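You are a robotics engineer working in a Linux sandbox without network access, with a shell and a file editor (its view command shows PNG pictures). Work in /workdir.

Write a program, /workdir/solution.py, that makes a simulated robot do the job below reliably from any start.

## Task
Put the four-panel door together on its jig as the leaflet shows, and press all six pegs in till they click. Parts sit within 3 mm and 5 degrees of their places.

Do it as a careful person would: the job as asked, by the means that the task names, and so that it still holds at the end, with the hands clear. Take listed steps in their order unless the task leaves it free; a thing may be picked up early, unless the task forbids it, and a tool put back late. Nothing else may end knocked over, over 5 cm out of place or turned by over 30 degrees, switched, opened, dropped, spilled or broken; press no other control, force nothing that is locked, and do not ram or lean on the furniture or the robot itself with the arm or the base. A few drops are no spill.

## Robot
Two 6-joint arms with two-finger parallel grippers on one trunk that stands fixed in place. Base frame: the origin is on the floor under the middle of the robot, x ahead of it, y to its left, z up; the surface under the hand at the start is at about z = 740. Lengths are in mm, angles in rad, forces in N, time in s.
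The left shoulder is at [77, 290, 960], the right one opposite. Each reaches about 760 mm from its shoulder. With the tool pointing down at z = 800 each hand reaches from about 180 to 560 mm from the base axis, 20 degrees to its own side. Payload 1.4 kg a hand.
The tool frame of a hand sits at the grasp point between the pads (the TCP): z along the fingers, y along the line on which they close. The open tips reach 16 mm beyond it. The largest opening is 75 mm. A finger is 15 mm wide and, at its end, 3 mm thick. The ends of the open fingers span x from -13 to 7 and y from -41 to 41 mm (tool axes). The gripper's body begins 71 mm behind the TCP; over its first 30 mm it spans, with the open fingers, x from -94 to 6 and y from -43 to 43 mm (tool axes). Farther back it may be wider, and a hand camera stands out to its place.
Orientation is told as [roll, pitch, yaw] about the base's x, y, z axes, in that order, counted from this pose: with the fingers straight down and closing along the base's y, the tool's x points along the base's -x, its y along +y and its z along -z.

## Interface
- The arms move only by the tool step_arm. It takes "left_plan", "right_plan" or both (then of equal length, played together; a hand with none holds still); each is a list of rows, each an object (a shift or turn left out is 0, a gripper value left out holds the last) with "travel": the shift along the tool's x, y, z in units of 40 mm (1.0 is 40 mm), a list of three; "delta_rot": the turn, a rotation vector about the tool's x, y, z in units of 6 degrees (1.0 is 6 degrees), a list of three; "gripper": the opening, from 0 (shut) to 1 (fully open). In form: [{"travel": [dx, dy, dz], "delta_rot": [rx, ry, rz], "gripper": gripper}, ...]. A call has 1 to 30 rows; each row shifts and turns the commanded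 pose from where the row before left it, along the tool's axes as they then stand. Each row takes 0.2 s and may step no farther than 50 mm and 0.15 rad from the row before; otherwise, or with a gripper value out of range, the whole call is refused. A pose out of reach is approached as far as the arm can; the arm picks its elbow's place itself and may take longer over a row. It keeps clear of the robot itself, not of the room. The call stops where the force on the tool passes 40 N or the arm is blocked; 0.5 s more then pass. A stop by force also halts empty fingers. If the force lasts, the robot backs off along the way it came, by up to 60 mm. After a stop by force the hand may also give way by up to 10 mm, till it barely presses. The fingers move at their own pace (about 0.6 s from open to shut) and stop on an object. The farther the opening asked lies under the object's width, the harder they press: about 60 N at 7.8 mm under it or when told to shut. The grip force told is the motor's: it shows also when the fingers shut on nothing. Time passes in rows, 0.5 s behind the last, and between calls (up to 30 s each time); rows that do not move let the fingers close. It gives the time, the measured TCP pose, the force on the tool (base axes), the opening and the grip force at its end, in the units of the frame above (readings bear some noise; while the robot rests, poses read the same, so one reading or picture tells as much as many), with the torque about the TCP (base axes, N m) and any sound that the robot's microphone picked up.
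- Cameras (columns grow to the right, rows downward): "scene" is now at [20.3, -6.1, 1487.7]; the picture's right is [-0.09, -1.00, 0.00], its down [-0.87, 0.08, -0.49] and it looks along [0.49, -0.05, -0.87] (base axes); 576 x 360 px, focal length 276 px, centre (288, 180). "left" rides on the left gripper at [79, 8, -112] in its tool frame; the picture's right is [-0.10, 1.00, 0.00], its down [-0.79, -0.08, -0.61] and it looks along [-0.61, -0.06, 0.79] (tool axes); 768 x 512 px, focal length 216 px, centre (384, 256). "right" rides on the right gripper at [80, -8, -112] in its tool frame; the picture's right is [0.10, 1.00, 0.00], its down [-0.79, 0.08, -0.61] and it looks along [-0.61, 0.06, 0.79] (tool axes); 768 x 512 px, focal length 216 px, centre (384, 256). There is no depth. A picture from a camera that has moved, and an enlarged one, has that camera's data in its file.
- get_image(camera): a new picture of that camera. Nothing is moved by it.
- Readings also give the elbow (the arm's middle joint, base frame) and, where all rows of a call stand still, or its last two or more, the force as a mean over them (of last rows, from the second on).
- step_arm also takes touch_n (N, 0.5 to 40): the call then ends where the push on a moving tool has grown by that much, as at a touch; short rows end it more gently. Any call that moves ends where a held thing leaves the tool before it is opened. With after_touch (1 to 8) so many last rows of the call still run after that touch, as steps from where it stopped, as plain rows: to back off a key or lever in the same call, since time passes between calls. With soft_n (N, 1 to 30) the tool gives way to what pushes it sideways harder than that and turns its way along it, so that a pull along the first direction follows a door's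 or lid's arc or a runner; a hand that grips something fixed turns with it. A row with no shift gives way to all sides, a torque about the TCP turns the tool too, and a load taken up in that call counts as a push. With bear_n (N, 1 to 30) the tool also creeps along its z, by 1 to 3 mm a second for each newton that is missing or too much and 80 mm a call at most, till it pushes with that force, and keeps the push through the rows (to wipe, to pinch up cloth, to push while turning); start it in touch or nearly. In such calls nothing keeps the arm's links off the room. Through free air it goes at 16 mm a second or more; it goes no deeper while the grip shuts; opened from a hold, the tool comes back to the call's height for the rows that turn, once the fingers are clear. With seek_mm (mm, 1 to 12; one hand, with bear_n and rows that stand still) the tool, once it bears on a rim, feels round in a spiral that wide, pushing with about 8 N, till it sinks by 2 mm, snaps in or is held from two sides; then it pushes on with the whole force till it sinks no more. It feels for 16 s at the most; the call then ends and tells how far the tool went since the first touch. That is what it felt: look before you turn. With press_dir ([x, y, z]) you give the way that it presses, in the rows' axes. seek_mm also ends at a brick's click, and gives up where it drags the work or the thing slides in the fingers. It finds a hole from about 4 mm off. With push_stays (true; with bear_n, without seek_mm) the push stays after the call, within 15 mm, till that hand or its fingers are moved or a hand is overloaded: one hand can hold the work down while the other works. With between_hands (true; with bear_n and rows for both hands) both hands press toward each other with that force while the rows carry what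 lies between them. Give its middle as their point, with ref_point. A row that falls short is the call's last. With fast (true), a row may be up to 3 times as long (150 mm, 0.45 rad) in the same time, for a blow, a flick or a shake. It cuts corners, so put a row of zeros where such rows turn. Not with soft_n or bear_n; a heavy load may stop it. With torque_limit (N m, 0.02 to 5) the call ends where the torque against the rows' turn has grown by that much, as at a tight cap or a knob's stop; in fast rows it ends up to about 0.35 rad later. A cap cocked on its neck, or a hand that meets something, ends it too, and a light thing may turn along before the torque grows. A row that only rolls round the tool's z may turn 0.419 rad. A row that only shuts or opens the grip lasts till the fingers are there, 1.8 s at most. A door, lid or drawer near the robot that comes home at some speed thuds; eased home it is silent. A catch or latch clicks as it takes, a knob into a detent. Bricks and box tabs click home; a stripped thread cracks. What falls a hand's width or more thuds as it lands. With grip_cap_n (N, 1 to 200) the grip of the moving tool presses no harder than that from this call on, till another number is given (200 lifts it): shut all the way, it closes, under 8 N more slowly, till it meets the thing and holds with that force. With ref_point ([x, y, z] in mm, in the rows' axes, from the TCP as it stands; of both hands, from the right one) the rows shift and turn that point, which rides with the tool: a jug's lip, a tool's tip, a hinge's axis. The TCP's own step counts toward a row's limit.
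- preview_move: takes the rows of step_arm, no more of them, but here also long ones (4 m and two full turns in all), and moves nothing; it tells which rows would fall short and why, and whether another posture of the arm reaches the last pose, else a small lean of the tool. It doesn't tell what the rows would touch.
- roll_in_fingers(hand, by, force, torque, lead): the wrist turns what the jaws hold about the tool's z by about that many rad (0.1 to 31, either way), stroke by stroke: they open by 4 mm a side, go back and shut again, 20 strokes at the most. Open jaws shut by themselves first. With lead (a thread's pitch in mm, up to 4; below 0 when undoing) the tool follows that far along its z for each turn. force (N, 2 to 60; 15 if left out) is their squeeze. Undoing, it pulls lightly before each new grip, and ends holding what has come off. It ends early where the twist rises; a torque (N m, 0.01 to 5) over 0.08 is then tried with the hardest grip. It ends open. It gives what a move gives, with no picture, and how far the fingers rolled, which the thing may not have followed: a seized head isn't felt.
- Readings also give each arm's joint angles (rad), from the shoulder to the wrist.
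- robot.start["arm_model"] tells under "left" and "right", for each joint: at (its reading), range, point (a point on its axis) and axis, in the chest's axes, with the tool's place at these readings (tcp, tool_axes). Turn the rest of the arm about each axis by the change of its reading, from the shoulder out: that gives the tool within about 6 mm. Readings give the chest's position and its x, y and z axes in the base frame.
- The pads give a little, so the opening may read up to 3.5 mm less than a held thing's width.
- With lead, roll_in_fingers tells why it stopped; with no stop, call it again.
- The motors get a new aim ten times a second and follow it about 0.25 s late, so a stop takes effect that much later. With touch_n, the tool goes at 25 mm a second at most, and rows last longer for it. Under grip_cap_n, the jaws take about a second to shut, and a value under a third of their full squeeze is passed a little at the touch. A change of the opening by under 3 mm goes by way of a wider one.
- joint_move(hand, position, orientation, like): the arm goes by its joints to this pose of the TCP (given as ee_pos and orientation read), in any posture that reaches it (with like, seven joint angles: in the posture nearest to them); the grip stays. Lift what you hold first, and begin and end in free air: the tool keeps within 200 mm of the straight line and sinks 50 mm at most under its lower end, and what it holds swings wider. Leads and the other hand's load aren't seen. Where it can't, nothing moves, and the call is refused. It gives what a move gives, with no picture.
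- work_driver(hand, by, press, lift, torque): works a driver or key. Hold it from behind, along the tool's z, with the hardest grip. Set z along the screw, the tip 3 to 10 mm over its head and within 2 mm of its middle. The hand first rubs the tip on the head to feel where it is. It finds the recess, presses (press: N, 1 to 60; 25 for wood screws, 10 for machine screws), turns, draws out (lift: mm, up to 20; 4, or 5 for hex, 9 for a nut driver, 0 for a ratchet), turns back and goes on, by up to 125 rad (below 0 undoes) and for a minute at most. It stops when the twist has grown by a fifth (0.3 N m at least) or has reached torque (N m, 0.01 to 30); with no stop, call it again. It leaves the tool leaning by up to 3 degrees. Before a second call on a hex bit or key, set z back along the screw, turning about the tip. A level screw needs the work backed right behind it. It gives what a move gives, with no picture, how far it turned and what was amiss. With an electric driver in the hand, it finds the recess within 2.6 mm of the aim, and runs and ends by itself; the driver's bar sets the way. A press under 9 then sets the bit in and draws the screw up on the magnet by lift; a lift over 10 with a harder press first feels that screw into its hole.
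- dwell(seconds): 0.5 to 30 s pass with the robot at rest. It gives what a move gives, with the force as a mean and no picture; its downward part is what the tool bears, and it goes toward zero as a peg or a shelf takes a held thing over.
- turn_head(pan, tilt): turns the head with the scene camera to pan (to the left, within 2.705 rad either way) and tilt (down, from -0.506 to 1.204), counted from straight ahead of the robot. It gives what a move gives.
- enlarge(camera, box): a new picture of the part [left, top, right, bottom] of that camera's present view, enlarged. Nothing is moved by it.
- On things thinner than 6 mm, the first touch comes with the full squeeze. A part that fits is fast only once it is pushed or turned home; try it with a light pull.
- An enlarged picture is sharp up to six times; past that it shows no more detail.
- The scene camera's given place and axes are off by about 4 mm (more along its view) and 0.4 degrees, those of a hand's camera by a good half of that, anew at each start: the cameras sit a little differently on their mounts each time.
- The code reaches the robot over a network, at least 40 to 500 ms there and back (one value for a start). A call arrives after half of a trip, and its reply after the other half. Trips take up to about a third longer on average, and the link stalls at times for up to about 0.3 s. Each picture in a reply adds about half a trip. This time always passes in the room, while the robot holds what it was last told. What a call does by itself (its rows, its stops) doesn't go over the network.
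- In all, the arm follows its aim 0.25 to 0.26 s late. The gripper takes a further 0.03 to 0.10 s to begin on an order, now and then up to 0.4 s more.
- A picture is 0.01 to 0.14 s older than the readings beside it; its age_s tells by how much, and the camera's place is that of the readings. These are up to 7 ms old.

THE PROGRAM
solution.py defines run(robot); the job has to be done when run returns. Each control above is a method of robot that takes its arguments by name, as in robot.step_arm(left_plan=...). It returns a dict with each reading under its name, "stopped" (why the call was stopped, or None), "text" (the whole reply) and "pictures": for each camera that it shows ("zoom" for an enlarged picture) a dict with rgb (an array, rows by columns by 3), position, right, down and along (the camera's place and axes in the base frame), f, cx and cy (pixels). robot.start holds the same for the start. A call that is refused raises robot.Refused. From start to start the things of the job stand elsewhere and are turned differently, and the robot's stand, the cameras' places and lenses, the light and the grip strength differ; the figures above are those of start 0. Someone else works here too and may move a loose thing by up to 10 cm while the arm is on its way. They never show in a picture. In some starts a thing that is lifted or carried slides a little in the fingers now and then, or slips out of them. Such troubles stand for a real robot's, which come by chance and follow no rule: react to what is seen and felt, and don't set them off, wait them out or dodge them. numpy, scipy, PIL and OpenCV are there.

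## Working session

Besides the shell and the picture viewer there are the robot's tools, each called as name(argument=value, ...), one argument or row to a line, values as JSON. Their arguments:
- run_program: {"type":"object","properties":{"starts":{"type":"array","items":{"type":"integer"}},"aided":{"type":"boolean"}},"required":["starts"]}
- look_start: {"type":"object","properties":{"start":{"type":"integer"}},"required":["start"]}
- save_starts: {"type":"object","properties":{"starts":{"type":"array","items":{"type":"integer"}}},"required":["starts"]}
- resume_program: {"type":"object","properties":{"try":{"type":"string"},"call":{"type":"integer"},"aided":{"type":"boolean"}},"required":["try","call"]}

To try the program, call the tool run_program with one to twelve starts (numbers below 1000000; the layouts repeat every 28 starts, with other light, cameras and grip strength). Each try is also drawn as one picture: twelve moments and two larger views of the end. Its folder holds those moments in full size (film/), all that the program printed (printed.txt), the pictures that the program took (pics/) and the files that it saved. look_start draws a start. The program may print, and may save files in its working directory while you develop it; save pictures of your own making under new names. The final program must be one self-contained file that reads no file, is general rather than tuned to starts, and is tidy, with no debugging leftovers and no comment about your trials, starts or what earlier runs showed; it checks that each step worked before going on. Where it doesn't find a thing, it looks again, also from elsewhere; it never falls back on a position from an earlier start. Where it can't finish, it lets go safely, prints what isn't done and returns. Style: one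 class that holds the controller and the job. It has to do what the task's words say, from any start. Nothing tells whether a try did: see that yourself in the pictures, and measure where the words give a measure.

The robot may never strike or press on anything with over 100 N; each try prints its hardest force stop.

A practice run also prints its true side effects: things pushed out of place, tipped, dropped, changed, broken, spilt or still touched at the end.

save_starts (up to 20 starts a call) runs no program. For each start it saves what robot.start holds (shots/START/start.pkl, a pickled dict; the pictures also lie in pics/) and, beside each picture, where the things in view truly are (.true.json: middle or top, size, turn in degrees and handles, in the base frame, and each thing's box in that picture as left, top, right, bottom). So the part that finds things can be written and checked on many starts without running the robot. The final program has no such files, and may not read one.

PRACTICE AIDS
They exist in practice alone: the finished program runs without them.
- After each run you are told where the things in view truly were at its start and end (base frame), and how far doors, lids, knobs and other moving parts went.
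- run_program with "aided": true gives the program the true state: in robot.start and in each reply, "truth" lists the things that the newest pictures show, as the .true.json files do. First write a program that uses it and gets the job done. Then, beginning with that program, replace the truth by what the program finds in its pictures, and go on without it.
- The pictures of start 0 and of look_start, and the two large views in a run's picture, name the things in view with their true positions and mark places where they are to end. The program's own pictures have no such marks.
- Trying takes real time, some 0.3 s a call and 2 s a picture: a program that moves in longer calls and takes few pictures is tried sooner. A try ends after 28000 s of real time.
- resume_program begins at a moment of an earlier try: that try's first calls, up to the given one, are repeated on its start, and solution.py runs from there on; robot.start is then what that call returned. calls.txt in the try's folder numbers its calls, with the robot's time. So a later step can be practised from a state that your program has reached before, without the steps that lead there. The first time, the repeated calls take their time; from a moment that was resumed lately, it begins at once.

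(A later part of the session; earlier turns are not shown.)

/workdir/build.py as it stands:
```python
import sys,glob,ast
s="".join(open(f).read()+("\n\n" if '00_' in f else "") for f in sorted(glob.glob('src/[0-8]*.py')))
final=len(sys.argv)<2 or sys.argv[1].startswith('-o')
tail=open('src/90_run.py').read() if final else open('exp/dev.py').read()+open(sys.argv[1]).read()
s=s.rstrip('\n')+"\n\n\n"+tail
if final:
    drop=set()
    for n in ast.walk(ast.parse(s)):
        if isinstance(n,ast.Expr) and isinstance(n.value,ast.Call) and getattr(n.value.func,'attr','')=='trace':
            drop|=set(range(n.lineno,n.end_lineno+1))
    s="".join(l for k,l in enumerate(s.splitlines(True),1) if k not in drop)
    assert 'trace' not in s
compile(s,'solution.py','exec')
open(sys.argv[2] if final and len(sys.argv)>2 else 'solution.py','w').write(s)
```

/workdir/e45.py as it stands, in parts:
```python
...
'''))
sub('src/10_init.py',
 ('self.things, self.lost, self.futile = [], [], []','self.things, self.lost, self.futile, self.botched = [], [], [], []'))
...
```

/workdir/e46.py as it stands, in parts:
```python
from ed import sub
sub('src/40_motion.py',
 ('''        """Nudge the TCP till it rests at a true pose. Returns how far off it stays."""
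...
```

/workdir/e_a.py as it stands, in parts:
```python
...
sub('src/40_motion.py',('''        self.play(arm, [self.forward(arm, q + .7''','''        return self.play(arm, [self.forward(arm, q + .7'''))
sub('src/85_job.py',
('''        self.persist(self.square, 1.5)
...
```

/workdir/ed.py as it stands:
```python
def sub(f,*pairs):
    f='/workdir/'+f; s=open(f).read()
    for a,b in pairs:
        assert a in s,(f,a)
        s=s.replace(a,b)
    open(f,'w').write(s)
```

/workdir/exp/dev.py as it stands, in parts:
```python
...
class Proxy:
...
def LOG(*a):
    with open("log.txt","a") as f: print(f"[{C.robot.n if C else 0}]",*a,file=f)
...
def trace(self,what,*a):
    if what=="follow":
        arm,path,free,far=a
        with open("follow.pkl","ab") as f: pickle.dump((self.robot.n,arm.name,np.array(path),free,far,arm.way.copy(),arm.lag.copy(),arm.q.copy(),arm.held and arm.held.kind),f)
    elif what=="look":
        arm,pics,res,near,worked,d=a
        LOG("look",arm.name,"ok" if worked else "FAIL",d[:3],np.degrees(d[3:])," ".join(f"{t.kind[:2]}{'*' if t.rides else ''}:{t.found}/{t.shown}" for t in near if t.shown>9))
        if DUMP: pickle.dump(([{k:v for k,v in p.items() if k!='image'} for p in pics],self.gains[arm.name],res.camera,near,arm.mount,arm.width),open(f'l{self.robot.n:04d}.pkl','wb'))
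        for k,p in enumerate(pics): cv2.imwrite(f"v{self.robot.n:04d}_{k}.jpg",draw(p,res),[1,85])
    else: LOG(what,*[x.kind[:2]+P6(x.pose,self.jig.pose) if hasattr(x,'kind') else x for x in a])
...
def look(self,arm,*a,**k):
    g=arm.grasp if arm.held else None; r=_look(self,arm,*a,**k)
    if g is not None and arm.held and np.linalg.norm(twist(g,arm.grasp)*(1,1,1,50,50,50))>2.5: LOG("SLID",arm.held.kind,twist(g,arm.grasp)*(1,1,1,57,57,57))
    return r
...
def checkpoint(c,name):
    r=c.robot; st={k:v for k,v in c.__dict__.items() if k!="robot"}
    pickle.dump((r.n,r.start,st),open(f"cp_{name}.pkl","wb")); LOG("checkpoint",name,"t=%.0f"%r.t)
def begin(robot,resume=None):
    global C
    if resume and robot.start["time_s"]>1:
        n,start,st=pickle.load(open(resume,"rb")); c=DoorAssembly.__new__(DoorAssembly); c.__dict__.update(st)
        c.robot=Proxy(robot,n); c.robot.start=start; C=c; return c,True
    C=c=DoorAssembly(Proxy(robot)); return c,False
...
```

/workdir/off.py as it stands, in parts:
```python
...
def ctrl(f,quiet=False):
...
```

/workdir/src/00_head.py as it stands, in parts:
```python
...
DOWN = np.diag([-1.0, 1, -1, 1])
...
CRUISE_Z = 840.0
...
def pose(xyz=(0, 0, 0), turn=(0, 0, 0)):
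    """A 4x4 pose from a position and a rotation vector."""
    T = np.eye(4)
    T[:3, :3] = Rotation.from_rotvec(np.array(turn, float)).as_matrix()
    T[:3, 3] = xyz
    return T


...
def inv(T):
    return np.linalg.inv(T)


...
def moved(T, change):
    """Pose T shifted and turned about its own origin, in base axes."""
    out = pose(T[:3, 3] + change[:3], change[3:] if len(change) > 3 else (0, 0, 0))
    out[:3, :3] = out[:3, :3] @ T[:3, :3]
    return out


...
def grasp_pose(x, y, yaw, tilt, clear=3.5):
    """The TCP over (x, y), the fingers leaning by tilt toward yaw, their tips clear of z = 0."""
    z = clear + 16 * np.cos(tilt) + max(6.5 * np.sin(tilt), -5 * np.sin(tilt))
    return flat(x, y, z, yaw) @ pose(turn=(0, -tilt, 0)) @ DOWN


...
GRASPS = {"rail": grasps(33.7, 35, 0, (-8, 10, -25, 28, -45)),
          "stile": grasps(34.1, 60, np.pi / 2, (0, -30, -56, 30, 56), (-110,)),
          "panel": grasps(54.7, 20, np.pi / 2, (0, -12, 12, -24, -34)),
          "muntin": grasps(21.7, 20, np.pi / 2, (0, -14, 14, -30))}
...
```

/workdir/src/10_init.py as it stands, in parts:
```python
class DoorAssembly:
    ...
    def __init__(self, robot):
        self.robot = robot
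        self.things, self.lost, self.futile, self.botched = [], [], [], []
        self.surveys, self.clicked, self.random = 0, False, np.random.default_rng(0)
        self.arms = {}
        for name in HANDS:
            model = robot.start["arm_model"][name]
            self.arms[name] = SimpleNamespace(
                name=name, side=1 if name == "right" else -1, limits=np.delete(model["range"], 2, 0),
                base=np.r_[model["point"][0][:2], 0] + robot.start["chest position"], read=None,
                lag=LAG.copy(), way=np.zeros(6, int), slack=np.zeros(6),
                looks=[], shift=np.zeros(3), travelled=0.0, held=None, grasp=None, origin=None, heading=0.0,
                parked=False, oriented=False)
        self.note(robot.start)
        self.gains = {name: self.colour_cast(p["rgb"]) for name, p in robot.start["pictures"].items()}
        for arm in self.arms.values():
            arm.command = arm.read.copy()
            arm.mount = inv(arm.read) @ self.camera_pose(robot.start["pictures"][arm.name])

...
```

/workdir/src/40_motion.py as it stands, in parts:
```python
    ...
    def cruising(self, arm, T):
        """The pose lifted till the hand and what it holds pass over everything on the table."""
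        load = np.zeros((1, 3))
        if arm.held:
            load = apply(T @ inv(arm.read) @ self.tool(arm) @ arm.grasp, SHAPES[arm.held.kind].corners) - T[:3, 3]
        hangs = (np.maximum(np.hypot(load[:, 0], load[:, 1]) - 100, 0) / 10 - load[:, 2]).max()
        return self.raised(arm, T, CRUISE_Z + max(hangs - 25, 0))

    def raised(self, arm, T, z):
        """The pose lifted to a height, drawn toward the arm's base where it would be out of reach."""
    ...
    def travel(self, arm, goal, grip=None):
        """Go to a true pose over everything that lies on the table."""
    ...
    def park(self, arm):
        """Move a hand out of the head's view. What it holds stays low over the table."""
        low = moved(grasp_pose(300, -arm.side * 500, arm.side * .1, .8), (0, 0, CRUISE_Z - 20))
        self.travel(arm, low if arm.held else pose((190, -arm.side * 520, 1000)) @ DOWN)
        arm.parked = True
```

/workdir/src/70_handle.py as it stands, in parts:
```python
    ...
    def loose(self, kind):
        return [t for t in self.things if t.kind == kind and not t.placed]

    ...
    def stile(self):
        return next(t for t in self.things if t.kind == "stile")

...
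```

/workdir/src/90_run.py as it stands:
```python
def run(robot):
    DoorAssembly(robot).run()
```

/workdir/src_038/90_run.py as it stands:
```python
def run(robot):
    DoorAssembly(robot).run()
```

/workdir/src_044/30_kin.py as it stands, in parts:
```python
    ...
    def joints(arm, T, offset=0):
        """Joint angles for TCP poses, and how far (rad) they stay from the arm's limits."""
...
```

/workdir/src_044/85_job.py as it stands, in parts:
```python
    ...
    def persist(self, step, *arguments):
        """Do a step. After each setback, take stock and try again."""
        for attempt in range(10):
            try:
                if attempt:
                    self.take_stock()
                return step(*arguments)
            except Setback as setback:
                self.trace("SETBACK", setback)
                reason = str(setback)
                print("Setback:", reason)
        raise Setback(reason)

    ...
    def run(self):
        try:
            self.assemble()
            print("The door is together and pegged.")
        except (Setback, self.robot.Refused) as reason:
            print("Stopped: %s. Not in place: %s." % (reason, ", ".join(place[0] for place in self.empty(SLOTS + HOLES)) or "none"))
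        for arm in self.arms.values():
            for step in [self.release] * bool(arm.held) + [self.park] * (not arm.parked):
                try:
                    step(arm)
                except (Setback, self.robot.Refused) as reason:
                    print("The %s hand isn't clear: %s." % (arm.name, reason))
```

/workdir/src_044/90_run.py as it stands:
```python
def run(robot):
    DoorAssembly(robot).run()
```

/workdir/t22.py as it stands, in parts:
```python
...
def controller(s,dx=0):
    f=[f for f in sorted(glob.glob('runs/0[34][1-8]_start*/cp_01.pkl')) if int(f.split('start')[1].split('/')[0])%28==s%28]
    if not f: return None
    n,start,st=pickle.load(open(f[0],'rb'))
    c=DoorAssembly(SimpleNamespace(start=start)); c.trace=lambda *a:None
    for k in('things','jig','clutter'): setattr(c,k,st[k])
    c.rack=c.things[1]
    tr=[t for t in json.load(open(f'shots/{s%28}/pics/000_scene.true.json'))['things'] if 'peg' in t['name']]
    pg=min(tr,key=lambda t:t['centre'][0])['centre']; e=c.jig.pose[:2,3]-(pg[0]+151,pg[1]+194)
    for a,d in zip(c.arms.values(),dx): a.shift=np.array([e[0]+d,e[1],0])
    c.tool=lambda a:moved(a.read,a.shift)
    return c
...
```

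```bash
cd /workdir && for d in runs/045_start*; do grep "wall" $d/log.txt | tail -1; done | tr '\n' ';'; cat > e48.py <<'E'
from ed import sub
sub('src/40_motion.py',
 ('''        low = moved(grasp_pose(300, -arm.side * 500, arm.side * .1, .8), (0, 0, CRUISE_Z - 20))
        self.travel(arm, low if arm.held else pose((190, -arm.side * 520, 1000)) @ DOWN)
''','''        if arm.held:
            aside = min(500, 530 - arm.side * self.jig.pose[1, 3])
            self.travel(arm, moved(grasp_pose(300, -arm.side * aside, arm.side * .1, .8), (0, 0, CRUISE_Z - 20)))
        else:
            self.travel(arm, pose((190, -arm.side * 520, 1000)) @ DOWN)
'''))
sub('src/10_init.py',
 ('''        self.robot = robot
''','''        self.robot = robot
        # A fit or a plan that has nothing to go by ends in a ValueError.
        self.troubles = Setback, ValueError, robot.Refused
'''))
sub('src/85_job.py',
 ('for attempt in range(10):','for attempt in range(16):'),
 ('except Setback as setback:','except self.troubles as setback:'),
 ('except (Setback, self.robot.Refused) as reason:','except self.troubles as reason:'))
sub('exp/dev.py',('if k!="robot"}','if k not in("robot","troubles")}'),
 ('''c.robot=Proxy(robot,n);''','''c.robot=Proxy(robot,n); c.troubles=Setback,ValueError,robot.Refused;'''),
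 ('''    elif what=="look":''','''    elif what=="SETBACK" and not isinstance(a[0],Setback):
        import traceback; LOG("SETBACK ERROR",traceback.format_exc())
    elif what=="look":'''))
sub('off.py',('SimpleNamespace(start=start)','SimpleNamespace(start=start,Refused=KeyError)'))
sub('t22.py',('SimpleNamespace(start=start)','SimpleNamespace(start=start,Refused=KeyError)'))
E
python3 e48.py && cat > t56.py <<'E'
from off import *
c=ctrl('runs/045_start1021/cp_09.pkl',True)
arm=c.arms['right']
def pic(name,whole=None,camera=None,around=None,zoom=1):
    p=dict(c.robot.start['pictures'][name]); p['image']=p['rgb'].astype(np.float32); return p
c.picture=pic
for t in c.things: t.pose=moved(t.pose,(0,2000,0))
print('nothing near',c.look(arm))
st=c.stile(); arm.held=st; st.rides=True; arm.grasp=inv(GRASPS['stile'].poses[-1])
print('only held',c.look(arm), c.look(arm,[c.loose('panel')[0]]))
for y in (-100,0,100):
  for a in c.arms.values():
    T=moved(grasp_pose(300,-a.side*min(500,530-a.side*y),a.side*.1,.8),(0,0,CRUISE_Z-20)); print(y,a.name,T[:3,3],'%.2f'%c.joints(a,T)[1])
E
python3 t56.py && python3 build.py exp/full.py && echo BUILT
```

```text
[638] cpu 151 wall 1675;[545] cpu 130 wall 1513;[490] cpu 79 wall 1334;[539] cpu 93 wall 1458;[664] cpu 131 wall 1539;[1083] cpu 438 wall 3320;[543] cpu 114 wall 1416;[314] cpu 76 wall 818;[596] cpu 110 wall 1472;[513] cpu 93 wall 1304;[672] cpu 125 wall 1630;[572] cpu 113 wall 1503;nothing near None
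only held None None
-100 left [300.  430.  839.3] -0.10
-100 right [ 300.  -500.   839.3] 0.35
0 left [300.  500.  839.3] 0.35
0 right [ 300.  -500.   839.3] 0.35
100 left [300.  500.  839.3] 0.35
100 right [ 300.  -430.   839.3] -0.10
BUILT
```

```bash
cd /workdir && cat t56.py && grep -n "def park" -A32 src/40_motion.py
```

```text
from off import *
c=ctrl('runs/045_start1021/cp_09.pkl',True)
arm=c.arms['right']
def pic(name,whole=None,camera=None,around=None,zoom=1):
    p=dict(c.robot.start['pictures'][name]); p['image']=p['rgb'].astype(np.float32); return p
c.picture=pic
for t in c.things: t.pose=moved(t.pose,(0,2000,0))
print('nothing near',c.look(arm))
st=c.stile(); arm.held=st; st.rides=True; arm.grasp=inv(GRASPS['stile'].poses[-1])
print('only held',c.look(arm), c.look(arm,[c.loose('panel')[0]]))
for y in (-100,0,100):
  for a in c.arms.values():
    T=moved(grasp_pose(300,-a.side*min(500,530-a.side*y),a.side*.1,.8),(0,0,CRUISE_Z-20)); print(y,a.name,T[:3,3],'%.2f'%c.joints(a,T)[1])
176:    def park(self, arm):
177-        """Move a hand out of the head's view. What it holds stays low over the table."""
178-        if arm.held:
179-            aside = min(500, 530 - arm.side * self.jig.pose[1, 3])
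180-            self.travel(arm, moved(grasp_pose(300, -arm.side * aside, arm.side * .1, .8), (0, 0, CRUISE_Z - 20)))
181-        else:
182-            self.travel(arm, pose((190, -arm.side * 520, 1000)) @ DOWN)
183-        arm.parked = True
```

```bash
cd /workdir; wc -l src/*.py; cat build.py
```

```text
   242 src/00_head.py
    39 src/10_init.py
   254 src/20_vision.py
    38 src/30_kin.py
   183 src/40_motion.py
   125 src/50_look.py
   281 src/55_survey.py
    95 src/60_plan.py
   381 src/70_handle.py
   209 src/75_fetch.py
   110 src/80_pegs.py
   139 src/85_job.py
     2 src/90_run.py
  2098 total
import sys,glob,ast
s="".join(open(f).read()+("\n\n" if '00_' in f else "") for f in sorted(glob.glob('src/[0-8]*.py')))
final=len(sys.argv)<2 or sys.argv[1].startswith('-o')
tail=open('src/90_run.py').read() if final else open('exp/dev.py').read()+open(sys.argv[1]).read()
s=s.rstrip('\n')+"\n\n\n"+tail
if final:
    drop=set()
    for n in ast.walk(ast.parse(s)):
        if isinstance(n,ast.Expr) and isinstance(n.value,ast.Call) and getattr(n.value.func,'attr','')=='trace':
            drop|=set(range(n.lineno,n.end_lineno+1))
    s="".join(l for k,l in enumerate(s.splitlines(True),1) if k not in drop)
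    assert 'trace' not in s
compile(s,'solution.py','exec')
open(sys.argv[2] if final and len(sys.argv)>2 else 'solution.py','w').write(s)
```

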